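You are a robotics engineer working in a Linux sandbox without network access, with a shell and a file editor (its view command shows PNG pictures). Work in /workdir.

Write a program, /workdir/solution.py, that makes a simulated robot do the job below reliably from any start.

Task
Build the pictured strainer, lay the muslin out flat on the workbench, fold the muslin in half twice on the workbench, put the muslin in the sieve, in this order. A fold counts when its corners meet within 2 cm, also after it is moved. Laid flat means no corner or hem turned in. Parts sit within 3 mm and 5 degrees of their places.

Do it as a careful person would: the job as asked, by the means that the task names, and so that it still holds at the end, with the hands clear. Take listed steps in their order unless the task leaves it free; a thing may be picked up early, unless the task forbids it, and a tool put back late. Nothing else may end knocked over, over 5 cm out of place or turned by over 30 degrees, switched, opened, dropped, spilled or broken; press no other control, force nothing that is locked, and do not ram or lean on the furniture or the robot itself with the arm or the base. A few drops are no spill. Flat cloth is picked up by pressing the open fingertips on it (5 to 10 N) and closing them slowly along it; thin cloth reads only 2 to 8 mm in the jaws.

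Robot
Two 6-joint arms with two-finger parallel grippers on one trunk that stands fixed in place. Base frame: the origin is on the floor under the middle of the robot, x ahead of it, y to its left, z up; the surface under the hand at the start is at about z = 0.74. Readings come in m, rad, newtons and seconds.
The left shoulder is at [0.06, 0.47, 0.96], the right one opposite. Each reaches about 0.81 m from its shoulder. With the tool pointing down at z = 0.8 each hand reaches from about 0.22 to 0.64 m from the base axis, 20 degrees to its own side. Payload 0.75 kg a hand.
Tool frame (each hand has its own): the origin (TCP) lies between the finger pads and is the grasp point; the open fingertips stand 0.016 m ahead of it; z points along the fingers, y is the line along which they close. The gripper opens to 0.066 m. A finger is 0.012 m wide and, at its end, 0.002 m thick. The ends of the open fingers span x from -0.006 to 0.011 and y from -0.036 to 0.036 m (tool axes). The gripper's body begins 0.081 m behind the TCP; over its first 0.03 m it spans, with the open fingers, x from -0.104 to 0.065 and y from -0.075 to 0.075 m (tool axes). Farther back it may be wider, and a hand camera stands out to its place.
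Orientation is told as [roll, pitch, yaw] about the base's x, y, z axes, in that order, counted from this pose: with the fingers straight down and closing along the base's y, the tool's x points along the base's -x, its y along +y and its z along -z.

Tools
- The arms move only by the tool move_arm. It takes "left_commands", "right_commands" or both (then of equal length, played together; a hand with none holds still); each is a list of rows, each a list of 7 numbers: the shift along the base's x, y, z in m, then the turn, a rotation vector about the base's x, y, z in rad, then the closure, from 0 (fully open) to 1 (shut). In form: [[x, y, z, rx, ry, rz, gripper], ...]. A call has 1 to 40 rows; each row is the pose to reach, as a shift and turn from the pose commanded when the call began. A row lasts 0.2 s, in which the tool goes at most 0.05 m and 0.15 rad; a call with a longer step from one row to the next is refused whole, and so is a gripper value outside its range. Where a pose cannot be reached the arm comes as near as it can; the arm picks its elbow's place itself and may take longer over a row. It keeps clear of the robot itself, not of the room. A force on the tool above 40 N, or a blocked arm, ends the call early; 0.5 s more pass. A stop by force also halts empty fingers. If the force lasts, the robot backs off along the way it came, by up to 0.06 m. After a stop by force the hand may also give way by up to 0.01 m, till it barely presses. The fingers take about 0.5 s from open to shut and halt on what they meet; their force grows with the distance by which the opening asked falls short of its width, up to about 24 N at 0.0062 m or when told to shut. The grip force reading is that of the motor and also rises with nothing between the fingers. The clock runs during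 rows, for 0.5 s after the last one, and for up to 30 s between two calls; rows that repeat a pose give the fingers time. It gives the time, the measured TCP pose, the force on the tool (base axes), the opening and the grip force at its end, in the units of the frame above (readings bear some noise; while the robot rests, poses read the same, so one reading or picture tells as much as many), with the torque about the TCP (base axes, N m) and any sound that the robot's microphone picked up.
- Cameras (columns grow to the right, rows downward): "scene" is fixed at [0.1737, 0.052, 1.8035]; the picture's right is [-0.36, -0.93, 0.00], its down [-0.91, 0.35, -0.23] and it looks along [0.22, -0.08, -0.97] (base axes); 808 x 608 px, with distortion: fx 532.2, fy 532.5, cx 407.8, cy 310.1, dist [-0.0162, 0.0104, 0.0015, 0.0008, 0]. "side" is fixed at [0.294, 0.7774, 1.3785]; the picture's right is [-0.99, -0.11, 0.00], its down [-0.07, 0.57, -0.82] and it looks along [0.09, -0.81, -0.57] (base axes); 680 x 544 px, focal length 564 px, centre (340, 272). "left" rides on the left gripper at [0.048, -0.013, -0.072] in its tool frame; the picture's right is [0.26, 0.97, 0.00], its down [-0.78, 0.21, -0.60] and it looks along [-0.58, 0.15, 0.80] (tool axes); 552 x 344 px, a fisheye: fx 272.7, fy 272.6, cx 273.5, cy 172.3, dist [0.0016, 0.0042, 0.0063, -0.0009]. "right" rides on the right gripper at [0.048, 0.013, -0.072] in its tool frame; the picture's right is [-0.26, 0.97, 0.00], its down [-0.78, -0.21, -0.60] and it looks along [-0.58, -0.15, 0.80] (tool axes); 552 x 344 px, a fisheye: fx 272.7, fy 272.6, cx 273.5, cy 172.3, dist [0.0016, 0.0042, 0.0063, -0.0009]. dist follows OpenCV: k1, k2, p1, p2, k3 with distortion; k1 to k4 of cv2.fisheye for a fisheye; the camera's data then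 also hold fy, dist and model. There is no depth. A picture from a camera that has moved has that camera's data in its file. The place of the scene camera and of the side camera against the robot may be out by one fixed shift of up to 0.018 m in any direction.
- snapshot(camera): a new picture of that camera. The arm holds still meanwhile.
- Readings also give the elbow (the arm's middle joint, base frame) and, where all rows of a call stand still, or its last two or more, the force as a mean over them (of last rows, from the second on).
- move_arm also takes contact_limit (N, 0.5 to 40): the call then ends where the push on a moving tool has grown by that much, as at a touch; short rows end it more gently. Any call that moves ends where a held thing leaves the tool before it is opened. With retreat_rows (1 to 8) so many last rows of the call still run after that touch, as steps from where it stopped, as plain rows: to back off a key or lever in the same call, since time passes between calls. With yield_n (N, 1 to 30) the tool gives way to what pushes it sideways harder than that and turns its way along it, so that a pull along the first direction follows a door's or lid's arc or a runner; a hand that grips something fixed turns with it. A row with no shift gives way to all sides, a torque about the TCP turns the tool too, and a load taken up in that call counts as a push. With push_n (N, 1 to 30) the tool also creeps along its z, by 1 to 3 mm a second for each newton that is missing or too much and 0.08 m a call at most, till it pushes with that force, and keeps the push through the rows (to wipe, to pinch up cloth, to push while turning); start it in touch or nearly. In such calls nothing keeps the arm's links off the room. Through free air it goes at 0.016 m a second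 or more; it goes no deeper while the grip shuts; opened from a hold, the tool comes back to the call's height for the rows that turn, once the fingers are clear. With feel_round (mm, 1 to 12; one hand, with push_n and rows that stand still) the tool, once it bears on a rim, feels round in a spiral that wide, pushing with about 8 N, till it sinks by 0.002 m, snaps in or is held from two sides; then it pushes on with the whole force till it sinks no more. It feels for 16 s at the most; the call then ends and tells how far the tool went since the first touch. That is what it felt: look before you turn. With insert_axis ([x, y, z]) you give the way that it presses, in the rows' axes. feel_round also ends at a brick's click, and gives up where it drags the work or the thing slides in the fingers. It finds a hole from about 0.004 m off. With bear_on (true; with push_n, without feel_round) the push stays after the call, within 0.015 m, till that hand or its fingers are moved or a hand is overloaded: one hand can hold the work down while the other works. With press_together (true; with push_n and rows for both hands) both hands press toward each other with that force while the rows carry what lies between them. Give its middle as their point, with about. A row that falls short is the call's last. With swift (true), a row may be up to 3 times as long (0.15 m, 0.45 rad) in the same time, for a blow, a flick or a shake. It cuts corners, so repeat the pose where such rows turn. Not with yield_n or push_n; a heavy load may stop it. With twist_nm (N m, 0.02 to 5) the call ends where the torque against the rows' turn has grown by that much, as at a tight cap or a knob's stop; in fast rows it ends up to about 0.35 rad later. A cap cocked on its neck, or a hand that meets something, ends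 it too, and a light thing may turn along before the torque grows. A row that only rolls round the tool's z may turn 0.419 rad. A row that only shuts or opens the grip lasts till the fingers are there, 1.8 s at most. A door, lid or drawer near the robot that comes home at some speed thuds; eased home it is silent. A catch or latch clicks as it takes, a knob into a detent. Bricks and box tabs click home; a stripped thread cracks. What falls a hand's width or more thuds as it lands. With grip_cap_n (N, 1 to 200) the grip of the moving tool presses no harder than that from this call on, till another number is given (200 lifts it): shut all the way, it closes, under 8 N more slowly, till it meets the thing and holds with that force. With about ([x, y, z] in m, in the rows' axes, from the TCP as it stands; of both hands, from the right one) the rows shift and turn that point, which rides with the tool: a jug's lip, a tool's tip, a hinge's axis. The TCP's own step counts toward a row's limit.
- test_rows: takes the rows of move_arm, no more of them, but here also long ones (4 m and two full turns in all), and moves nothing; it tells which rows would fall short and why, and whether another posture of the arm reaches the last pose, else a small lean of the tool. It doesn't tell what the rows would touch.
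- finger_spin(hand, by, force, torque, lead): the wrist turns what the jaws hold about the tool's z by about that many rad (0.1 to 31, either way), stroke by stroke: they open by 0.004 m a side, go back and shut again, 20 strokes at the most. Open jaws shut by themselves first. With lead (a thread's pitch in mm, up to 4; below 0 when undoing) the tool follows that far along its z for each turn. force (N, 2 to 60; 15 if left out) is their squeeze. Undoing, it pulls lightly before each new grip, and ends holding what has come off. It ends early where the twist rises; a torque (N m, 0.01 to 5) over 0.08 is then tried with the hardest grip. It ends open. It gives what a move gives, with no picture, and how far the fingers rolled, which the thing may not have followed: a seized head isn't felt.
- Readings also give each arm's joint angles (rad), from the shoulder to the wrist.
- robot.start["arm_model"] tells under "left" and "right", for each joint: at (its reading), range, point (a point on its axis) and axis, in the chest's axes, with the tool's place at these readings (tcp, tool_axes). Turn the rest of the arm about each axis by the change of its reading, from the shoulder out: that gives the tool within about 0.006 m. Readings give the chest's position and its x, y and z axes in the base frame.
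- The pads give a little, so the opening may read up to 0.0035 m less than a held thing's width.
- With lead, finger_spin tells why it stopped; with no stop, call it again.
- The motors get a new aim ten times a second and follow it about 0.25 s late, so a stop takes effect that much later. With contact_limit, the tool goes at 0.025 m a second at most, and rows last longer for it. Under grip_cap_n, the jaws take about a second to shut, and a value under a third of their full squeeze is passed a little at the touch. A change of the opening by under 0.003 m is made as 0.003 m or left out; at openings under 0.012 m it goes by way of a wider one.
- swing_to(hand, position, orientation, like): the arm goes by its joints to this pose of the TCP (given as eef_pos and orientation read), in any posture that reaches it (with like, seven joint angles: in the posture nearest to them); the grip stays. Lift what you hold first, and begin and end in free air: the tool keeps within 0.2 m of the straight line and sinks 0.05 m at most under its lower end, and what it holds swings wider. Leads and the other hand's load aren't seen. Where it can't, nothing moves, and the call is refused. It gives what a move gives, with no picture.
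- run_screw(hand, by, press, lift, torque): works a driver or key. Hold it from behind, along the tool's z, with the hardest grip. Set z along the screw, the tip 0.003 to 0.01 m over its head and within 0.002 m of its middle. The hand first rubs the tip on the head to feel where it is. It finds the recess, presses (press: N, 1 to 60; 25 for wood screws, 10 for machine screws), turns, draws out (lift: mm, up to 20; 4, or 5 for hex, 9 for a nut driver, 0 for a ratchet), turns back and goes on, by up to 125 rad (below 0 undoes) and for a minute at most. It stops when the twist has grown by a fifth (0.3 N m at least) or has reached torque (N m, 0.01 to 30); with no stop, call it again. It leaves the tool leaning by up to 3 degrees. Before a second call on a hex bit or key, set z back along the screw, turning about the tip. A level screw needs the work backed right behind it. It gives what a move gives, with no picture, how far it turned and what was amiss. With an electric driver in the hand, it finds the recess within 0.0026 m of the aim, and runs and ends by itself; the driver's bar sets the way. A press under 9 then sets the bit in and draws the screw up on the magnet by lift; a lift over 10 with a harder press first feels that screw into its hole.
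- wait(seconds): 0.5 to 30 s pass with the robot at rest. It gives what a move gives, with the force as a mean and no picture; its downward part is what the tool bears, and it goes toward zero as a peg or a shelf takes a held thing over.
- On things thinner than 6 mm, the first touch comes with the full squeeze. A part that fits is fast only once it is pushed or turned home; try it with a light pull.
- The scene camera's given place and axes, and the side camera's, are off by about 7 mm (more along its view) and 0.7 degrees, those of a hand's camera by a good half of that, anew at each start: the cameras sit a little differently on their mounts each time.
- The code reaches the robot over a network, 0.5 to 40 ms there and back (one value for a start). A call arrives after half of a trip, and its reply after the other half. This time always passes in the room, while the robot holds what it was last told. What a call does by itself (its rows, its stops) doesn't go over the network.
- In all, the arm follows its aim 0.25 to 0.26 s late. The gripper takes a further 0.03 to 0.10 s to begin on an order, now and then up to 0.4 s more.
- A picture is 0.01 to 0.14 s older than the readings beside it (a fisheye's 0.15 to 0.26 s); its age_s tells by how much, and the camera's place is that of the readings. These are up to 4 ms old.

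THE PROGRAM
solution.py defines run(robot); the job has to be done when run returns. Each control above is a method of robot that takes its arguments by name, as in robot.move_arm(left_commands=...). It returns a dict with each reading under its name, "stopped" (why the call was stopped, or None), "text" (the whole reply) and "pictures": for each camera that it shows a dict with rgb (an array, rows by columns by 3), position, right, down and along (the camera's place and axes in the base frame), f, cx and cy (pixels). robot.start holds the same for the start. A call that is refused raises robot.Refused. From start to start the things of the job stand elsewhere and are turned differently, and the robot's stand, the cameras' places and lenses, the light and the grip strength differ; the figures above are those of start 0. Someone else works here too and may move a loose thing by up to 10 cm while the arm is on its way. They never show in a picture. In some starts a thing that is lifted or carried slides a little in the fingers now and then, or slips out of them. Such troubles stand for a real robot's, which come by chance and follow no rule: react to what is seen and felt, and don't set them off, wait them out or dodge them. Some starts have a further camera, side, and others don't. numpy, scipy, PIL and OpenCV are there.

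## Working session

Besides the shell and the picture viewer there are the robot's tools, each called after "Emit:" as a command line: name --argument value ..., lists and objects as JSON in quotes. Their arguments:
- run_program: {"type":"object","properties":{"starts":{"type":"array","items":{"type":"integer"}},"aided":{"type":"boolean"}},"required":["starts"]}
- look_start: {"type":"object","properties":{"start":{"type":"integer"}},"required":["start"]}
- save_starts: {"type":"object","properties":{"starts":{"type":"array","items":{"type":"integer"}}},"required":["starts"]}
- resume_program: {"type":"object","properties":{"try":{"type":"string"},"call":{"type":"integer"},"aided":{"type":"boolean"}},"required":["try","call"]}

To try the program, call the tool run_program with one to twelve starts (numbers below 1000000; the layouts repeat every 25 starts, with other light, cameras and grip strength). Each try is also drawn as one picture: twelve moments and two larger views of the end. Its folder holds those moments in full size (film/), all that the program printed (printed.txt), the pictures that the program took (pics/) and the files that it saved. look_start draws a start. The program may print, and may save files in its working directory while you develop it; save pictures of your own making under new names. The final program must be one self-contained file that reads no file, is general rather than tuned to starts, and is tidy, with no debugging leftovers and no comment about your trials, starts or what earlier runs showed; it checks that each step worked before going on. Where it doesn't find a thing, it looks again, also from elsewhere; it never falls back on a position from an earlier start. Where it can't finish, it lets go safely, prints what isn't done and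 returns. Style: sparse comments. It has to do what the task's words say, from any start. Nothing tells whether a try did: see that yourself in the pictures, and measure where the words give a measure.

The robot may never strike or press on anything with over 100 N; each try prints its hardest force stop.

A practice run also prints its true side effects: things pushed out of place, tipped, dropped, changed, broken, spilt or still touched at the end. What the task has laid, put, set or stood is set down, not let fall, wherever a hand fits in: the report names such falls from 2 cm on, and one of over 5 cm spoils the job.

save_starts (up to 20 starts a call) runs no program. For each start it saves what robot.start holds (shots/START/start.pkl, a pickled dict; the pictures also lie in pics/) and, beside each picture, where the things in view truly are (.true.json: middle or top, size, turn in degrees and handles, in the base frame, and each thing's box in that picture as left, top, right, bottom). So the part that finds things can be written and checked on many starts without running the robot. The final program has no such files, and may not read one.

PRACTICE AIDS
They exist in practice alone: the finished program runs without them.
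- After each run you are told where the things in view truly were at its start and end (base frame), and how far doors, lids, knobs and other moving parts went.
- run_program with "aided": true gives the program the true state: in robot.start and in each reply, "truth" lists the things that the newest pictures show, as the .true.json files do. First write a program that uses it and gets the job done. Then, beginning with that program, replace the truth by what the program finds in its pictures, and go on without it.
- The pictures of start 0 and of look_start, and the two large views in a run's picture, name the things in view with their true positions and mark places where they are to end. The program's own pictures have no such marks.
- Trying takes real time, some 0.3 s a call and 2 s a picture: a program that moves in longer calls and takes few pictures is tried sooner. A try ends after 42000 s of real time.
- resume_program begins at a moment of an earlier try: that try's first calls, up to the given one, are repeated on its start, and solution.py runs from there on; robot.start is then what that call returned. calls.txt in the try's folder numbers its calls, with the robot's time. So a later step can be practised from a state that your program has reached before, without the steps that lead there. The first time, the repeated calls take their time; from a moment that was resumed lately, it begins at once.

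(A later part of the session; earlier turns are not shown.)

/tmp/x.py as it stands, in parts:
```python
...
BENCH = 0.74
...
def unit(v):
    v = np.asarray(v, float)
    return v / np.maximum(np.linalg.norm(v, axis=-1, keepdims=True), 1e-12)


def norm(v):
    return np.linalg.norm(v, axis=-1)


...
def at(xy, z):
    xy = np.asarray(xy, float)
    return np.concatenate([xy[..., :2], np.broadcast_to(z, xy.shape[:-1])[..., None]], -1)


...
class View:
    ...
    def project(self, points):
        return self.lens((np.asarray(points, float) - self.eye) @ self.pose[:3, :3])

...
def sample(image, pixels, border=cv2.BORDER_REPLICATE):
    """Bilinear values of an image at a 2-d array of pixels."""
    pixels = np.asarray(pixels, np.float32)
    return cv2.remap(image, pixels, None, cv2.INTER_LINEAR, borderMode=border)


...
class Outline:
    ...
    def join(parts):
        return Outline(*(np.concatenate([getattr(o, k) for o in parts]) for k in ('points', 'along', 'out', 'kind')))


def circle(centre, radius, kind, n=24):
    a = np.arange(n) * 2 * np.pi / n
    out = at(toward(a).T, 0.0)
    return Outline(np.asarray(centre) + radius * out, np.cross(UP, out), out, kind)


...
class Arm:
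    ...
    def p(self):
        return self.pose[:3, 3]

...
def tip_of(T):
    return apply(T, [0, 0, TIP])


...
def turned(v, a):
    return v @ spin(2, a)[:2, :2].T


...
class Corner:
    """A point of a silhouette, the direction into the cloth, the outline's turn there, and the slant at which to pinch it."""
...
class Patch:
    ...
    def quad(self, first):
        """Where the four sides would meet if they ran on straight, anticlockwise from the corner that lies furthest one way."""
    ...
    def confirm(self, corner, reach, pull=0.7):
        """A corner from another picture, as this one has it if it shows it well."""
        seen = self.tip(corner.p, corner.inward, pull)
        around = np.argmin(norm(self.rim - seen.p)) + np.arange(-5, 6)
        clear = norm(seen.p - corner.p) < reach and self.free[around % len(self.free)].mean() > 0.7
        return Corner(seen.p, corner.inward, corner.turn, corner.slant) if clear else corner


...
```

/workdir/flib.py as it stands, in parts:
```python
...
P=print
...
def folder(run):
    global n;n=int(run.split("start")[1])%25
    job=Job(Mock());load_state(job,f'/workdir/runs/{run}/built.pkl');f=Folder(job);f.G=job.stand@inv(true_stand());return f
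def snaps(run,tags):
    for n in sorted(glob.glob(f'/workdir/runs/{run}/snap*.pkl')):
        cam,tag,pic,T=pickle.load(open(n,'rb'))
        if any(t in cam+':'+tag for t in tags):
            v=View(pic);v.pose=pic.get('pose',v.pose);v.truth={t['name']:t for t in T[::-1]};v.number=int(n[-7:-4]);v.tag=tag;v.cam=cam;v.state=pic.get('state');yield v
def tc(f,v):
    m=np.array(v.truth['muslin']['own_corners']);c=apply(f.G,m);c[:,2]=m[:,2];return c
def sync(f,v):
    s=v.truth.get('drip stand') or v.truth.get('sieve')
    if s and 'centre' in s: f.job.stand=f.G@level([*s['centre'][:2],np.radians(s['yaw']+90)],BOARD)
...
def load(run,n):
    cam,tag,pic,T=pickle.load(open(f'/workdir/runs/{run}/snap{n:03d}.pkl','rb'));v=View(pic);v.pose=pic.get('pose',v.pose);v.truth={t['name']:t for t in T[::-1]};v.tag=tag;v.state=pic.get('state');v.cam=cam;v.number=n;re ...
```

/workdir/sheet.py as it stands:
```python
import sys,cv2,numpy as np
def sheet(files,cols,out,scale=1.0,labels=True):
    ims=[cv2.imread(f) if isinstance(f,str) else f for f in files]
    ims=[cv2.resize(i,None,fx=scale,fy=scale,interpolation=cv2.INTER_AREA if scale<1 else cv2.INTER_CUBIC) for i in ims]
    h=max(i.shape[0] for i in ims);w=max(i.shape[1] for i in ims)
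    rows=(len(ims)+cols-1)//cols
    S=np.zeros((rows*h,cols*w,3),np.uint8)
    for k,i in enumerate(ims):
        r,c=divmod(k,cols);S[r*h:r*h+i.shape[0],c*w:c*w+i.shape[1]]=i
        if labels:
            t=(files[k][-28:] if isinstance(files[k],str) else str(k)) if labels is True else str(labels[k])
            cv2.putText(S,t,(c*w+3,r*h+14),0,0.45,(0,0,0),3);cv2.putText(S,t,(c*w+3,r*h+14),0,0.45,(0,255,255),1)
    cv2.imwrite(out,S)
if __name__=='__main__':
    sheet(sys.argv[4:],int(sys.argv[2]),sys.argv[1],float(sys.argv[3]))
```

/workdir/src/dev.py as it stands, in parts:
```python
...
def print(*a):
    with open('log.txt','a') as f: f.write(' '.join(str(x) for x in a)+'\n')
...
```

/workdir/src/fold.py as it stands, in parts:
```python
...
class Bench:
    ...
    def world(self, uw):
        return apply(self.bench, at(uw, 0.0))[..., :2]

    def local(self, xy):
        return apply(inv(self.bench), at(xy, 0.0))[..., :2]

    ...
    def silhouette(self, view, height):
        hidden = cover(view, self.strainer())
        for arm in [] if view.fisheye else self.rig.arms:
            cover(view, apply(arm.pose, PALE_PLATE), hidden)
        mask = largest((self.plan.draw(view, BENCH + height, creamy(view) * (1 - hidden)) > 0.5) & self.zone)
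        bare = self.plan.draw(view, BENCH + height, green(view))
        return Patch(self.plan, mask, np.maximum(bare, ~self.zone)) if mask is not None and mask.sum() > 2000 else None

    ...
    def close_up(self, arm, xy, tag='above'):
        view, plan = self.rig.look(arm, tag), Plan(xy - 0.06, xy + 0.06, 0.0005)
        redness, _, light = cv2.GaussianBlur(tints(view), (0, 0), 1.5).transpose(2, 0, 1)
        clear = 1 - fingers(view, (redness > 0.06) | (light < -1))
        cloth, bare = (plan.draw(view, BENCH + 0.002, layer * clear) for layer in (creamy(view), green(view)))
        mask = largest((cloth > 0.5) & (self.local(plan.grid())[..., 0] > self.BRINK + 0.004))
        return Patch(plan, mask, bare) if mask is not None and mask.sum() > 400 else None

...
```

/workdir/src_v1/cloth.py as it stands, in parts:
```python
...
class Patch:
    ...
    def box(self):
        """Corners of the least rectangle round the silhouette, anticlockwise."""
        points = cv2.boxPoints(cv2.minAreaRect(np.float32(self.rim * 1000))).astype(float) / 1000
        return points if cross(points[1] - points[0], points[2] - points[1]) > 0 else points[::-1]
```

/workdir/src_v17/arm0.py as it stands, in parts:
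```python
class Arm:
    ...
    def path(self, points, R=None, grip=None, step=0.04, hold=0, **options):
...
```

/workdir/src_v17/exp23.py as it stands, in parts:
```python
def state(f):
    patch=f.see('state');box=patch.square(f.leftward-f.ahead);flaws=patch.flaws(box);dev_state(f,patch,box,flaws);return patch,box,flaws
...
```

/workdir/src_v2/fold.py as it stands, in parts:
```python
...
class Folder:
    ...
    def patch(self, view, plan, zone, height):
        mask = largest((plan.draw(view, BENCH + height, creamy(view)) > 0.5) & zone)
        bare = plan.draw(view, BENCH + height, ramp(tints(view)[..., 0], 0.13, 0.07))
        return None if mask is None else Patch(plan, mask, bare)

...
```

View /workdir/v/a.png

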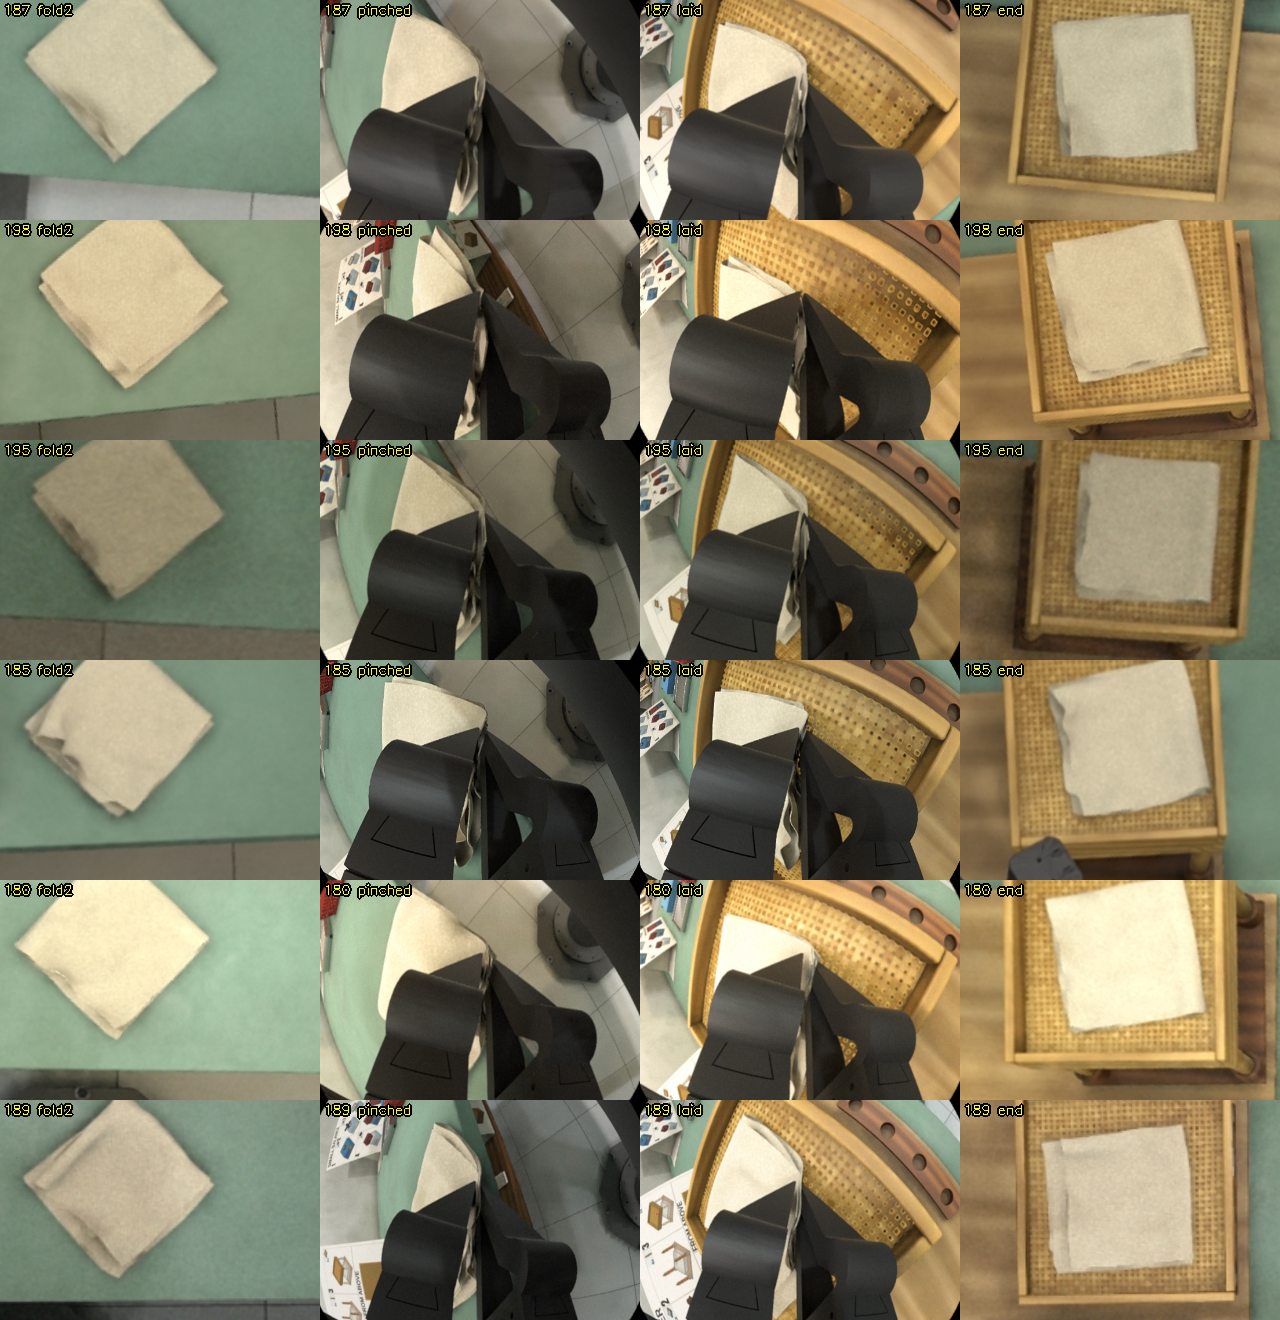

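```bash
cd /workdir; cat > t116.py <<'EOF'
import glob,re,sys,numpy as np
def nums(s): return [int(x) for x in re.findall(r'-?\d+',s)]
def j(x): return ','.join(map(str,x))
for d in sorted(glob.glob('runs/0[789]*_start*')):
    if d[5:8] not in sys.argv[1:]: continue
    L=[l.strip() for l in open(d+'/log.txt')];a=0
    for i,s in enumerate(L):
        if not s.startswith('RAW1'): continue
        a+=1;e=next((k for k in range(i+1,len(L)) if L[k].startswith(('state','RAW1'))),len(L));S=L[i:e]
        F=[k for k,x in enumerate(S) if x.startswith('FOLD2')]
        if not F: continue
        n=nums(s[4:]);g=nums(S[F[0]][5:]);fo=[nums(x) for x in S if x.startswith('folded')];r2=nums([x for x in S if x.startswith('RAW2')][0][4:])
        pk=[nums(x) for x in S[F[0]:] if x.startswith('folded')][:1];stub=nums([x for x in S if x.startswith('stub')][-1])
        print(d[6:8],d[14:],a,'L',j(n[1:3]),'R',j(n[3:5]),'z',n[7],'|',j(fo[0][:4]),j(fo[0][4:6]),'B%d'%sum(x.startswith('pinch B') for x in S),stub[1],'| raw',j(r2[5:7]),j(r2[7:9]),'| fin',j(g[3:5]),j(g[5:7]),j(g[7:9]),'g%d/%d'%(g[13],g[14]),'|',*[(max(x[:4],key=abs),max(x[4:])) for x in pk])
EOF
python3 t116.py 082 083 084 085
```

```text
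83 127 1 L 2,3 R 8,15 z 13 | 2,2,2,3 2,0 B1 -7 | raw -2,3 -5,2 | fin 2,2 -3,-5 0,-10 g12/15 | (7, 2)
83 132 1 L -18,-16 R 7,-2 z 6 | 5,-1,0,4 13,4 B1 -10 | raw -12,3 -8,-9 | fin -11,-17 -15,-10 -9,-28 g29/30 | (9, 5)
83 133 1 L -7,1 R -9,14 z 5 | 0,5,4,6 3,6 B1 -3 | raw -9,-1 5,-18 | fin -9,-7 -3,-15 -2,-9 g16/18 | (-2, 7)
83 139 1 L -6,13 R -5,8 z 2 | -1,3,5,5 5,0 B1 -7 | raw -10,21 -2,-54 | fin -13,14 -28,8 -23,-3 g29/29 | (16, 12)
83 142 1 L -4,-8 R 8,-4 z 4 | 4,-1,5,-5 8,4 B1 -11 | raw 3,13 6,-1 | fin -5,-10 -7,-3 -2,-19 g19/21 | (-4, 3)
83 146 1 L 4,3 R -3,7 z 9 | -3,1,2,4 2,0 B1 -6 | raw 9,11 1,-6 | fin -2,8 -2,11 2,-2 g14/14 | (7, 3)
83 148 2 L 7,3 R -2,22 z 20 | 1,0,1,-9 0,6 B1 -15 | raw 1,1 17,4 | fin 0,10 -2,9 5,7 g10/12 | (-4, 0)
84 150 2 L 2,-3 R 10,12 z 3 | 0,5,7,5 0,0 B1 -14 | raw 18,-9 15,-5 | fin 3,3 12,8 6,1 g14/20 | (-2, 0)
84 151 2 L -2,0 R 6,15 z 20 | -7,5,2,0 0,0 B1 -13 | raw 16,-1 8,-2 | fin -1,2 4,7 4,3 g9/9 | (-3, 0)
84 153 1 L -4,-5 R -2,7 z 19 | -2,5,6,3 0,0 B2 -12 | raw 2,1 -1,-11 | fin 2,-1 2,6 8,-7 g14/15 | (-2, 0)
84 153 2 L 6,-5 R 5,-5 z 14 | -1,5,6,5 0,3 B1 -8 | raw 5,6 15,-21 | fin 4,1 2,6 8,-3 g11/21 | (2, 0)
84 154 3 L -11,1 R 1,6 z 2 | -3,2,7,1 4,6 B1 -4 | raw 17,15 14,1 | fin -7,-6 -12,17 -4,-8 g27/27 | (26, 11)
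84 156 3 L 2,2 R 2,26 z 12 | -6,0,6,6 0,0 B1 -10 | raw 6,-12 15,0 | fin 0,7 14,-6 2,-7 g18/19 | (3, 2)
84 163 1 L 12,4 R -1,8 z 14 | -1,4,5,6 0,0 B1 -7 | raw 10,7 4,-2 | fin 2,6 -1,1 1,-3 g9/9 | (-3, 0)
84 163 2 L 10,-6 R -7,20 z 18 | 0,0,4,6 0,1 B1 -8 | raw -10,-5 3,-13 | fin 11,6 2,-5 12,-9 g15/24 | (-5, 0)
84 165 1 L -9,1 R -6,12 z 11 | -3,4,6,-3 0,5 B1 -7 | raw -3,-2 8,-3 | fin -15,-19 -6,-7 4,-3 g25/26 | (5, 1)
84 165 2 L 6,-7 R 11,7 z 4 | -2,4,5,2 2,0 B1 -15 | raw 7,13 11,10 | fin 3,2 5,9 5,3 g10/14 |
84 166 2 L 4,4 R -3,17 z 19 | -5,1,4,6 0,0 B1 -10 | raw 2,7 4,9 | fin -2,6 -6,2 0,1 g6/6 | (2, 0)
84 172 3 L 7,1 R -4,13 z 11 | 1,3,5,6 0,0 B1 -5 | raw -7,-4 -1,-11 | fin 3,9 -2,-9 0,-10 g20/20 | (9, 7)
84 174 4 L 0,0 R -6,9 z 17 | -2,8,5,-2 0,0 B1 -8 | raw -6,0 5,-8 | fin 1,1 -3,-6 -1,-9 g10/11 | (8, 3)
85 180 1 L 6,-8 R -4,-3 z 9 | -4,1,4,4 0,0 B1 -8 | raw -2,4 30,-27 | fin 2,0 2,1 11,1 g11/20 | (-4, 0)
85 182 2 L 10,4 R 4,8 z 12 | 2,8,6,-8 12,9 B1 -16 | raw -2,-1 4,-1 | fin -1,-5 8,-6 1,-10 g10/18 | (-5, 3)
85 183 1 L 9,5 R 16,22 z 16 | -5,2,5,4 0,3 B1 -11 | raw 11,-9 1,1 | fin 1,7 14,-3 -3,-8 g17/18 | (5, 3)
85 185 2 L 7,-2 R -3,11 z 7 | 2,-1,5,-7 5,1 B1 -7 | raw 6,-4 -5,-20 | fin -1,2 8,-2 2,-12 g14/16 | (-2, 6)
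85 186 4 L 9,4 R 0,6 z 1 | -4,8,8,-7 2,3 B3 -12 | raw 20,-24 15,-61 | fin -8,-15 3,12 13,5 g29/30 | (16, 10)
85 187 1 L -5,-2 R 0,17 z 9 | -3,9,3,-3 0,9 B1 -11 | raw 1,-24 7,-27 | fin -3,-1 11,-8 8,-8 g15/20 | (-3, 0)
85 189 1 L 1,-6 R -6,27 z 22 | -5,5,3,-4 5,15 B2 -12 | raw 29,-54 17,-22 | fin -7,-15 55,-29 5,-18 g64/64 | (-7, 2)
85 192 1 L 2,-9 R -8,1 z 9 | 6,-7,7,-6 0,2 B1 -14 | raw -13,-12 4,-16 | fin -12,-21 -5,-19 9,-22 g24/24 | (-15, 8)
85 192 2 L 3,-6 R 8,5 z 7 | 4,5,4,-3 1,4 B1 -10 | raw 25,17 24,-13 | fin -1,-17 -1,20 4,-10 g37/39 | (38, 29)
85 193 1 L 1,1 R 6,12 z 14 | -3,7,3,4 0,0 B1 -7 | raw 13,10 -1,-6 | fin -2,6 2,17 3,-2 g19/21 | (8, 6)
85 195 1 L 9,2 R 8,15 z 2 | -2,5,1,0 0,0 B1 -13 | raw 10,-9 2,-4 | fin -3,5 7,8 6,8 g11/15 | (7, 5)
85 198 1 L 5,-6 R 11,3 z 2 | 3,8,4,-2 11,14 B1 -10 | raw 24,-8 13,-12 | fin -4,1 13,13 12,-5 g21/23 | (6, 6)
```

```bash
cd /workdir && cat > t117.py <<'EOF'
import glob,re,sys,numpy as np
from scipy.optimize import minimize
np.set_printoptions(linewidth=200,suppress=True,precision=1)
def nums(s): return [int(x) for x in re.findall(r'-?\d+',s)]
X=[];N=[]
for d in sorted(glob.glob('runs/0[789]*_start*')):
    if d[5:8] not in sys.argv[1:]: continue
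    for l in open(d+'/log.txt'):
        if l.startswith('FOLD2'):
            g=nums(l[5:]);p=np.r_[0,0,g[3:9]].reshape(4,2);X.append(np.c_[(p[:,0]-p[:,1])*.707,(p[:,0]+p[:,1])*.707,g[9:13]]);N.append(d[6:8]+d[14:])
X=np.array(X);ok=np.abs(X[:,:,:2]).max((1,2))<40;X=X[ok];print(len(X),(~ok).sum())
for n,v in (('l1-l0',X[:,1]-X[:,0]),('l2-l3',X[:,2]-X[:,3]),('l3-l0',X[:,3]-X[:,0]),('top-bot',X[:,2:].mean(1)-X[:,:2].mean(1))): print(n,'along,away,z mean',v.mean(0),'sd',v.std(0))
def gaps(X,k=2): return np.linalg.norm((X[:,:,None]-X[:,None])[...,:k],axis=-1).max((1,2))
def show(n,Y): print(n,'2D<=20 %.2f <=15 %.2f 3D<=20 %.2f'%((gaps(Y)<=20).mean(),(gaps(Y)<=15).mean(),(gaps(Y,3)<=20).mean()))
show('now',X)
for n,idx,ax,ref in (('l1 away',[1],1,[0]),('l1 along',[1],0,[0]),('l2 away',[2],1,[3]),('l2 along',[2],0,[3]),('top along',[2,3],0,[0,1]),('top away',[2,3],1,[0,1])):
    Y=X.copy();e=X[:,idx,ax].mean(1)-X[:,ref,ax].mean(1);Y[:,idx,ax]-=.7*e[:,None];show(n,Y)
def sh(p):
    Y=X.copy();Y[:,1,:2]+=p[:2];Y[:,2,:2]+=p[2:4];Y[:,2:,:2]+=p[4:];return Y
r=minimize(lambda p:np.mean(1/(1+np.exp(-(gaps(sh(p),3)-20)/2.5)))+.001*p@p,np.zeros(6),method='Powell');print(r.x);show('shifted',sh(r.x))
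EOF
python3 t117.py 080 081 082 083 084 085
```

```text
31 1
l1-l0 along,away,z mean [-1.  -2.   1.9] sd [5.3 9.2 2.6]
l2-l3 along,away,z mean [-6.8  3.6 -5.9] sd [7.8 7.  4.9]
l3-l0 along,away,z mean [ 5.9 -2.2  9.7] sd [6.2 8.4 4.6]
top-bot along,away,z mean [3.  0.6 5.8] sd [5.8 7.7 3.2]
now 2D<=20 0.74 <=15 0.48 3D<=20 0.52
l1 away 2D<=20 0.84 <=15 0.58 3D<=20 0.58
l1 along 2D<=20 0.74 <=15 0.52 3D<=20 0.52
l2 away 2D<=20 0.77 <=15 0.55 3D<=20 0.58
l2 along 2D<=20 0.77 <=15 0.65 3D<=20 0.58
top along 2D<=20 0.74 <=15 0.61 3D<=20 0.65
top away 2D<=20 0.81 <=15 0.55 3D<=20 0.68
[ 0.5 -0.2  1.2 -2.3 -3.4 -0.2]
shifted 2D<=20 0.77 <=15 0.52 3D<=20 0.71
```

```bash
cd /workdir && ls runs/085_start193 | grep -v snap | head; for s in 183 193; do for n in 001 060 100 140 180 220; do stat -c '%y' runs/085_start$s/snap$n.pkl 2>/dev/null | cut -c12-19; done | xargs echo $s; done; grep -h "^built\|^RAW1\|^FOLD2\|^DONE" runs/085_start193/log.txt | cut -c1-12 | xargs;  grep -h "^RAW1\|^FOLD2" runs/085_start193/log.txt | sed 's/.*#//' | xargs; grep -h -B2 "folded" runs/08[345]*/log.txt | grep -A2 "^FOLD2" | grep "FOLD2\|folded" | sed 's/.*gap/g/; s/#.*//' | xargs | sed 's/ g /\n/g' | sort -n | awk '{printf "%s ;", $0}' | sed 's/folded//g; s/\[ /[/g'
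```

```text
build.txt
built.pkl
calls.txt
film
film.png
log.txt
pics
printed.txt
solution.py
state.pkl
183 03:34:00 03:43:13 03:53:27 04:06:47
193 03:34:02 03:42:59 03:58:53 04:10:56 04:28:43 04:41:32
built 239 ho RAW1 466 L [ FOLD2 565 [ RAW1 774 L [ RAW1 958 L [ DONE 1131
111 137 192 244
g 12 15  [-1 -2 1 7] [0 0 0 2] ;6 6  [2 -2 0 0] [0 0 0 0] ;9 9  [-2 -3 -2 0] [0 0 0 0] ;9 9  [-3 -2 -1 1] [0 0 0 0] ;10 11  [-2 -2 -1 8] [1 0 1 3] ;10 12  [3 1 0 -4] [0 0 0 0] ;10 14 FAIL Failure(there is no room to pick the  muslin up) [(run, 2811), (work, 2585), (pick_up, 2473), (plan_scoop, 2445)] Not done: putting it in the sieve (there is no room to pick the  muslin up). ;10 18  [-2 0 -2 -5] [2 0 3 0] ;11 15  [-2 -2 3 7] [1 0 0 5] ;11 20  [1 -1 -4 -4] [0 0 0 0] ;11 21  [2 0 -2 -1] [0 0 0 0] ;14 14  [7 -1 -3 0] [3 0 0 0] ;14 15  [1 -1 -2 -1] [0 0 0 0] ;14 16  [1 -1 -2 -2] [6 0 0 0] ;14 20  [-1 0 -2 1] [0 0 0 0] ;15 20  [-3 -2 -1 -1] [0 0 0 0] ;15 24  [-2 -5 -2 3] [0 0 0 0] ;16 18  [-2 -1 1 1] [1 0 7 4] ;17 18  [-1 -2 -1 5] [3 0 1 0] ;18 19  [-2 -1 0 3] [2 0 0 0] ;19 21  [2 -4 3 -1] [3 0 1 3] ;19 21  [8 0 -2 -1] [6 0 0 0] ;20 20  [5 -4 -2 9] [7 0 0 0] ;21 23  [0 -2 -4 6] [0 2 2 6] ;24 24  [7 -15 -3 14] [8 3 0 0] ;25 26  [1 0 -2 5] [1 0 0 0] ;27 27  [26 -3 -2 -3] [11 4 0 4] ;29 29  [7 -5 1 16] [4 0 0 12] ;29 30  [3 -8 1 9] [4 0 0 5] ;29 30  [6 -6 -3 16] [10 0 2 4] ;37 39  [38 -3 -20 10] [29 1 3 0] SLIP  ;64 64  [1 -7 -2 -4] [2 2 2 0] ;
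```

```bash
cd /workdir && cat fl.sh; ./fl.sh 085 182 198 192 180 | cut -c1-170
```

```text
#!/bin/bash
r=$1; shift
for s in "$@"; do echo "=== $s"; grep -E "^state|spread|iron|wipe|turn|relay|pull|SLIP|pinch [HT]|hang|RAW1|FOLD2|ROOM" runs/${r}_start$s/log.txt | tr -s ' ' | sed -E 's/\[ /[/g; s/ s-?[0-9]+//g; s/ at \[.*\]//; s/pinch (.*) # [0-9]+/\1/; s/ f -?[0-9]+ -?[0-9]+//; s/(RAW1|FOLD2).*/ \1/' | tr -d '\n' | sed 's/state /\n/g'; echo; done
=== 182

260 0.24 # 82 spread 1 H0 l1.6 t6 r1.6 t13 hang [219 262]
303 0.79 62/28z1 15/8z5 6/4z1 64/55z1 # 91 iron
325 0.85 56/32z1 2/6z10 5/5z1 55/43z3 # 92 turn -1
366 0.86 63/94z1 44/1z3 5/6z10 3/5z1 # 96 pull
377 0.94 39/56z1 3/2z9 5/6z10 3/5z1 # 97 iron
399 0.97 20/47z1 3/2z8 3/7z10 4/5z1 # 98 iron
420 0.97 20/47z1 4/2z9 3/6z10 4/5z1 # 99 pull
431 0.97 21/48z1 2/3z9 4/6z10 4/5z1 # 100 wipe
444 0.97 20/47z1 4/2z8 4/6z10 4/4z1 # 101 relay 1 A turn 1 spread 1 H0 l2.4 t56 r1.2 t44 hang [169 209]
528 0.77 85/132z1 66/48z1 5/5z1 20/47z1 # 113 iron
550 0.94 2/4z2 14/19z11 6/8z1 22/48z1 # 114 pull
561 0.93 3/4z2 15/21z11 6/9z1 21/48z1 # 115 turn -1
602 0.91 24/54z1 4/7z2 25/16z12 5/12z1 # 119 iron
623 0.98 3/0z1 2/2z2 11/10z11 3/4z1 # 120 turn 1
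665 0.93 10/11z2 44/34z10 4/7z1 3/2z1 # 124 iron
688 0.98 3/3z1 6/12z12 7/8z1 2/0z1 # 125 H0 l2.0 t7 r2.4 t12 RAW1 SLIP folded
721 0.5 125/152z14 126/134z1 4/123z2 10/119z3 # 141 spread 1 T0 l1.6 t24 r2.0 t15 hang [218 233]
755 0.86 60/70z1 33/37z1 6/7z1 22/42z1 # 149 iron
778 0.96 3/4z4 10/20z8 6/8z1 12/18z1 # 150
779 0.96 3/4z4 9/20z8 7/7z1 12/18z1 # 151 H0 l1.6 t10 r2.4 t5 RAW1 FOLD2
=== 198

240 0.23 # 83 spread 1 H0 l2.9 t9 r2.2 t10 hang [228 229]
282 0.7 83/65z1 66/65z2 3/8z1 66/50z0 # 92 iron
305 0.88 26/3z3 8/17z25 3/6z1 61/70z1 # 93 iron
327 0.89 22/1z2 9/17z26 3/6z1 56/55z1 # 94 wipe
340 0.89 23/1z2 9/17z26 3/7z1 56/55z1 # 95 turn -1
403 0.9 63/85z1 33/2z3 5/12z26 5/7z1 # 101 pull
415 0.94 38/44z1 2/4z3 3/13z26 4/8z1 # 102 iron
437 0.96 22/50z1 1/4z3 3/13z26 3/8z1 # 103 iron
458 0.97 27/57z1 2/3z3 6/14z26 3/9z1 # 104 relay 1 A turn 1 H0 l2.2 t12 r1.4 t8 hang [240 254]
570 0.94 7/7z1 10/13z4 2/7z1 22/32z1 # 118 iron
590 0.97 2/2z1 11/13z1 2/7z1 23/39z0 # 119 turn -1
631 0.96 28/46z1 0/5z1 9/9z1 3/7z1 # 123 iron
652 0.99 4/4z6 1/6z1 9/8z1 1/7z1 # 124 turn 1
706 0.98 2/5z1 11/14z1 2/7z1 7/1z10 # 129 H0 l2.2 t16 r2.2 t11 RAW1 FOLD2
=== 192

259 0.24 # 89 spread 1 H0 l2.3 t9 r1.7 t14 hang [231 213]
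301 0.81 50/42z4 65/66z1 5/5z1 11/11z8 # 98 iron
324 0.98 1/4z6 4/7z11 4/7z1 9/3z8 # 99 H0 l2.0 t11 r2.3 t19 RAW1 FOLD2 SLIP folded
463 0.27 # 149 spread 0 T0 r1.7 t7
493 0.34 # 153 spread 1 H0 l1.7 t12 r2.0 t66 hang [243 204]
528 0.47 # 161 spread -1 T0 l2.3 t18 r1.7 t12 hang [209 228]
563 0.81 62/62z1 65/78z11 4/8z9 9/1z1 # 169 iron
586 0.96 4/4z1 1/8z6 6/5z10 10/6z1 # 170 H0 l2.0 t6 r1.4 t7 RAW1 FOLD2 SLIP folded
734 0.27 # 213 spread 0 T0 r1.7 t22
769 0.33 # 217 spread 1 H0 l2.0 t15 r2.3 t63 hang [226 229]
802 0.54 82/17z26 125/244z0 69/97z1 10/9z2 # 225 spread -1 T0 l2.3 t17 r1.7 t26 hang [189 226]
836 0.76 68/60z15 71/99z7 4/5z8 31/51z0 # 233 iron
859 0.92 7/11z2 12/22z6 5/6z8 32/52z0 # 234 wipe
870 0.92 6/10z2 11/21z6 5/6z7 32/52z0 # 235 turn -1
922 0.91 33/59z1 5/2z1 8/9z6 4/3z8 # 240 iron
944 0.97 11/14z9 5/3z3 9/8z6 8/7z7 # 241
945 0.97 11/14z9 6/3z3 9/8z6 8/7z7 # 242 turn 1
1009 0.89 6/9z4 8/15z6 6/12z7 48/44z9 # 248 turn -1
1049 0.88 10/15z9 12/13z4 48/41z6 8/6z8 # 252 iron
1070 0.89 24/27z9 5/2z3 8/9z6 52/34z7 # 253 wipe
1083 0.88 7/8z9 24/14z3 51/43z6 6/4z7 # 254 relay 0 B H0 l0.0 t27 r1.7 t9 SHORT 1095.3 release<take<take_edge<relay left row 5: the arm would meet the  H1 l1.7 t11 hang [
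=== 180

251 0.21 # 87 spread 1 H0 l1.6 t18 r1.6 t33 STOP 266.0 lead<hoist<lay<spread<flatte in row 5 (left hand): the held thing left th SLIP lead
282 0.28 # 94 spread -1 T0 l1.9 t13 r2.2 t33 STOP 308.1 stretch<lay<spread<flatten<w in row 3 (left hand): the held thing left th SLIP stretch
323 0.28 # 100 spread -1 T0 l0.0 t35 r0.8 t20 T1 l0.0 t46 r1.9 t25 T2 l2.1 t48 hang [196 166]
389 0.33 # 114 spread 0 T0 r2.4 t5
417 0.42 # 118 spread 1 H0 l2.2 t28 r1.6 t39 hang [219 143]
449 0.76 55/7z11 90/143z1 17/27z26 4/2z8 # 126 iron
474 0.95 6/3z20 2/9z1 14/32z26 2/3z7 # 127
475 0.95 6/3z20 1/10z1 14/32z26 3/3z7 # 128 H0 l1.6 t27 r1.6 t15 RAW1 FOLD2
```

```bash
cd /workdir && cat > t118.py <<'EOF'
from flib import *
ims=[];lab=[]
for tag in ('raw1','held2'):
  for d in sorted(glob.glob('runs/085_start*'))[1:11]:
    r=d[5:];f=folder(r)
    v=next(snaps(r,['scene:'+tag]))
    u,w=np.mgrid[.0:-.27:-.0015,-.1:-.52:-.0015];W=f.world(np.stack([u,w],-1));im=sample(v.rgb,v.project(at(W,BENCH+.003)))[...,::-1].copy()
    ims.append(im);lab.append(r[9:]+' '+tag)
sheet(ims,5,'/workdir/v/a.png',1,lab)
EOF
python3 t118.py
```

```text
(no output)
```

View /workdir/v/a.png

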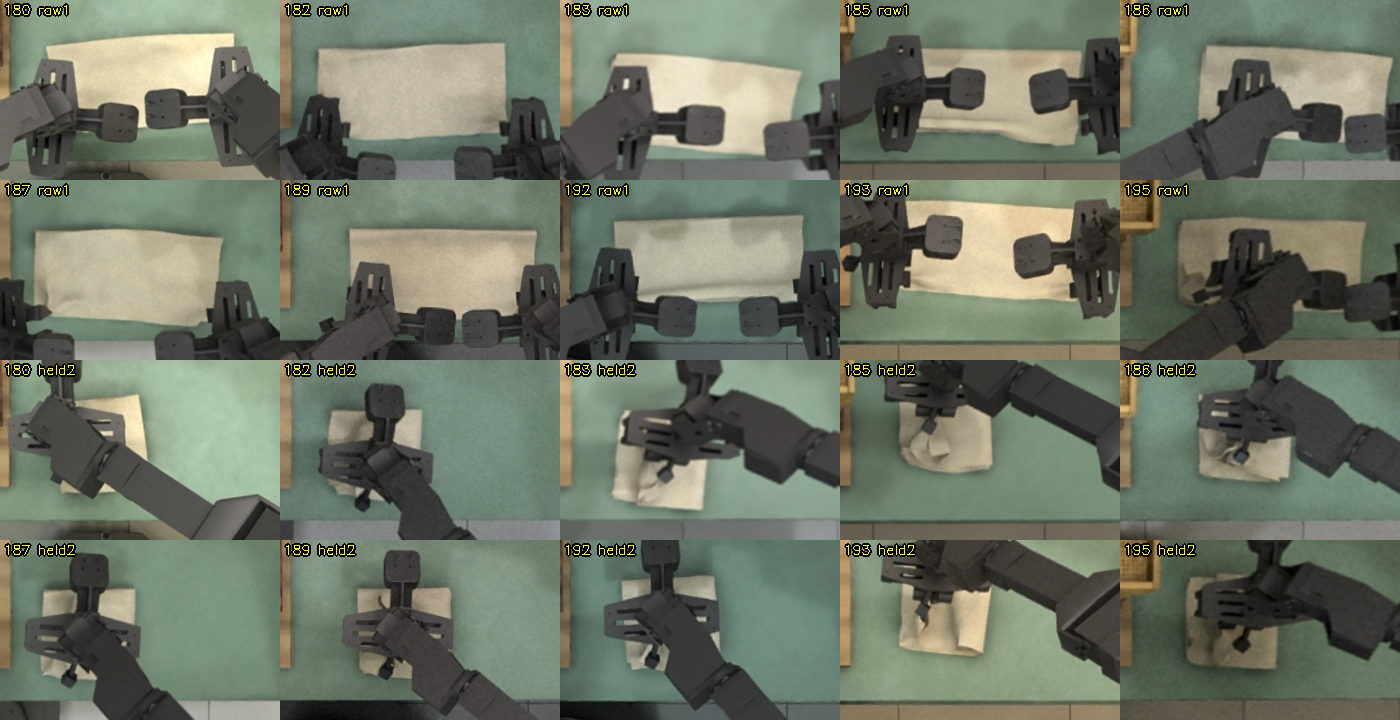

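```bash
cd /workdir; cat > t119.py <<'EOF'
from flib import *
np.set_printoptions(linewidth=200,suppress=True,precision=1)
rows={'left':[],'right':[]}
for d in sorted(glob.glob('runs/0[789]*_start*')):
    if d[5:8] not in sys.argv[1:] or not os.path.exists(d+'/built.pkl'): continue
    r=d[5:];L=[l.strip() for l in open(d+'/log.txt')];f=folder(r)
    for i,s in enumerate(L):
        if not s.startswith('RAW1'): continue
        n=nums(s[4:]);k=n[-1]
        try: v=load(r,k+1)
        except: continue
        if v.tag!='folded': continue
        sync(f,v);patch=f.silhouette(v,.005);box=patch.quad(f.leftward-f.ahead);c=tc(f,v)
        along=unit(box[1]-box[0]);away=turned(along,np.pi/2)
        e=next((j for j in range(i,len(L)) if L[j].startswith('state')),len(L));F=next((x for x in L[i:e] if x.startswith('FOLD2')),'')
        for a,idx,o1,js in ((f.left,np.argsort(c[:,:2]@along)[:2],n[1:3],(2,4,6)),(f.right,np.argsort(c[:,:2]@along)[2:],n[3:5],(1,3,5))):
            o=(f.local(c[idx[1],:2])-f.local(c[idx[0],:2]))*1000
            if norm(o-o1)>norm(-o-o1): idx=idx[::-1]
            b=c[idx[0],:2];t=t2=Corner(b,unit(a.side*along+away))
            for j in js:
                h=load(r,k-j);f.rig.look=lambda *a,h=h:h
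                near=f.close_up(a,b+.02*t.inward);t2=near.confirm(t,.03,.35) if near else t
                if t2 is not t: break
            def W(p):
                x=(patch.rim-p)@along*a.side;y=(patch.rim-p)@away;return np.median(y[(x>.01)&(x<.05)&(y>.07)])*1000
            T=load(r,k-1).state[a.name]['pose'];g=nums(F[5:]) if F else None
            fin=np.nan if not F else (g[3]+g[4])*.707 if a is f.left else (g[5]+g[6]-g[7]-g[8])*.707
            rows[a.name].append([W(b),W(t2.p),(tip_of(T)[:2]-t2.p)@away*1000,(tip_of(T)[2]-BENCH)*1000,o1[0],fin])
for name,R in rows.items():
    R=np.array(R);P(name,len(R),np.nanmean(R,0),np.nanstd(R,0))
    A=np.c_[R[:,2:4],np.ones(len(R))];x=np.linalg.lstsq(A,R[:,1],rcond=None)[0];P(' W~hand',x.round(2).tolist(),(A@x-R[:,1]).std().round(1))
    R=R[~np.isnan(R[:,5])]
    for cols in ([0],[1],[2],[1,2],[4],[1,4]):
        A=np.c_[R[:,cols],np.ones(len(R))];x=np.linalg.lstsq(A,R[:,5],rcond=None)[0];P(' ',cols,x.round(2).tolist(),(A@x-R[:,5]).std().round(1),(-x[-1]/x[0]).round(1))
EOF
python3 t119.py 083 084 085
```

```text
left 72 [124.3 122.5  17.6  11.8   1.7  -2.4] [7.2 7.9 4.4 3.9 9.4 9.4]
 W~hand [0.33, -0.09, 117.75] 7.7
  [0] [0.8, -102.97] 7.2 129.1
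  [1] [0.77, -98.42] 7.2 128.3
  [2] [0.54, -11.95] 9.1 22.0
  [1, 2] [0.77, 0.01, -98.35] 7.2 128.5
  [4] [0.75, -3.76] 7.8 5.0
  [1, 4] [0.64, 0.55, -83.45] 6.2 130.5
right 72 [123.8 126.2  17.9  12.3   1.    4.4] [12.3 10.9  4.2  0.9  7.3  8. ]
 W~hand [nan, nan, nan] nan
  [0] [0.1, -8.16] 8.0 80.9
  [1] [0.09, -6.83] 8.0 76.2
  [2] [0.34, -1.57] 8.0 4.7
  [1, 2] [0.07, 0.25, -8.64] 7.9 125.6
  [4] [0.58, 3.64] 7.1 -6.3
  [1, 4] [-0.02, 0.59, 6.22] 7.1 300.5
numpy/_core/fromnumeric.py:3860: RuntimeWarning: Mean of empty slice.
  return _methods._mean(a, axis=axis, dtype=dtype,
numpy/_core/_methods.py:144: RuntimeWarning: invalid value encountered in scalar divide
  ret = ret.dtype.type(ret / rcount)
```

```bash
cd /workdir && cat > t120.py <<'EOF'
from flib import *
ims=[];lab=[]
for d in sorted(glob.glob('runs/085_start*'))[1:]:
    r=d[5:];L=[l.strip() for l in open(d+'/log.txt')];f=folder(r)
    for i,s in enumerate(L):
        if not s.startswith('RAW1'): continue
        n=nums(s[4:]);k=n[-1];v=load(r,k+1);sync(f,v);patch=f.silhouette(v,.005);box=patch.quad(f.leftward-f.ahead);c=tc(f,v)
        o=f.local(box.mean(0));u,w=np.mgrid[.1:-.1:-.001,.17:-.17:-.001];W=f.world(o+np.stack([u,w],-1));im=sample(v.rgb,v.project(at(W,BENCH+.005)))[:200,:340,::-1].astype(float)
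        im=np.uint8(np.clip((im/np.median(im[60:140,80:260])-.45)*340,0,255)).copy()
        def px(c): a,b=f.local(c[:2])-o;return int((.17-b)*1000),int((.1-a)*1000)
        along=unit(box[1]-box[0])
        for idx,o1 in ((np.argsort(c[:,:2]@along)[:2],n[1:3]),(np.argsort(c[:,:2]@along)[2:],n[3:5])):
            oo=(f.local(c[idx[1],:2])-f.local(c[idx[0],:2]))*1000
            if norm(oo-o1)>norm(-oo-o1): idx=idx[::-1]
            cv2.circle(im,px(c[idx[0]]),3,(255,0,255),1);cv2.circle(im,px(c[idx[1]]),3,(255,255,0),1)
        ims.append(im);lab.append(r[9:]+' %d '%k+' '.join(str(x) for x in nums(L[i+1])[1:6]))
sheet(ims,4,'/workdir/v/a.png',1,lab)
EOF
python3 t120.py
```

```text
(no output)
```

View /workdir/v/a.png

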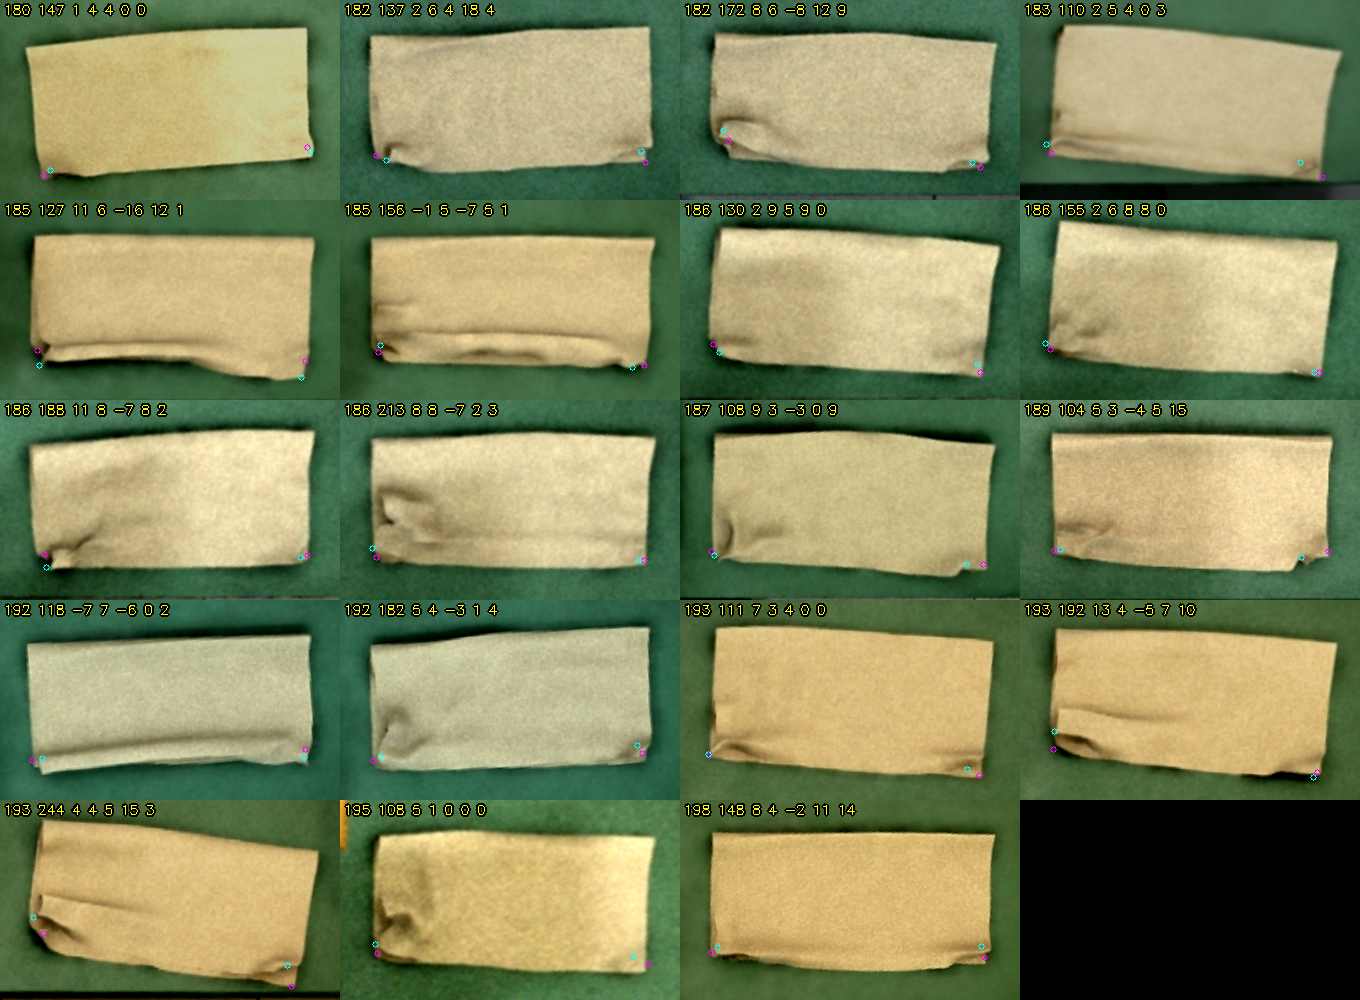

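```bash
cd /workdir; grep -l "^FOLD1" runs/0[5678]*/log.txt | cut -c6-8 | uniq -c | xargs
```

```text
1 054 1 055 1 056 1 080 1 081 1 082
```

```bash
cd /workdir && sed -i 's/return np.median(y\[(x>.01)&(x<.05)&(y>.07)\])\*1000/return np.median(y[(x>.02)\&(x<.08)\&(y>.09)])*1000/' t119.py && cat >> t119.py <<'EOF'
    P(' '.join('%d:%d'%(w,x) for w,x in R[np.argsort(R[:,1])][:,[1,5]]))
    P(np.sort(np.array(rows[name])[-19:,1]).round())
EOF
python3 t119.py 083 084 085 2>/dev/null
```

```text
left 72 [125.1 123.4  17.6  11.8   1.7  -2.4] [7.2 7.8 4.4 3.9 9.4 9.4]
 W~hand [0.34, -0.06, 118.22] 7.6
  [0] [0.9, -116.81] 6.8 129.9
  [1] [0.85, -109.24] 6.8 129.1
  [2] [0.54, -11.95] 9.1 22.0
  [1, 2] [0.85, -0.01, -109.28] 6.8 129.0
  [4] [0.75, -3.76] 7.8 5.0
  [1, 4] [0.72, 0.53, -94.11] 5.8 131.0
108:-4 112:0 112:-12 114:-19 117:-10 117:-2 117:-24 118:-23 120:-9 121:-16 123:-15 126:0 127:-2 127:7 128:-11 128:3 128:0 128:1 128:1 129:0 131:2 131:1 131:5 132:4 132:5 133:4 133:12 133:4 134:2 134:3 135:2 136:8
[109. 111. 112. 113. 113. 115. 116. 117. 117. 119. 120. 122. 124. 128. 128. 129. 131. 133. 134.]
right 72 [126.2 128.   17.9  12.3   1.    4.4] [8.2 7.8 4.2 0.9 7.3 8. ]
 W~hand [0.32, 0.8, 112.34] 7.7
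  [0] [0.07, -4.89] 8.0 66.6
  [1] [0.01, 3.39] 8.0 -435.0
  [2] [0.34, -1.57] 8.0 4.7
  [1, 2] [-0.08, 0.41, 7.36] 7.9 92.6
  [4] [0.58, 3.64] 7.1 -6.3
  [1, 4] [-0.21, 0.65, 31.06] 7.0 144.9
110:-3 111:4 118:27 122:12 122:2 123:-3 123:-7 123:15 123:-9 125:7 125:13 126:-4 128:8 128:-4 128:-6 129:7 130:0 130:2 130:4 131:4 131:17 131:-2 131:9 132:11 133:6 134:2 134:0 134:12 135:0 136:1 137:1 139:9
[118. 123. 123. 124. 124. 125. 126. 127. 128. 129. 131. 132. 132. 132. 132. 135. 136. 137. 137.]
```

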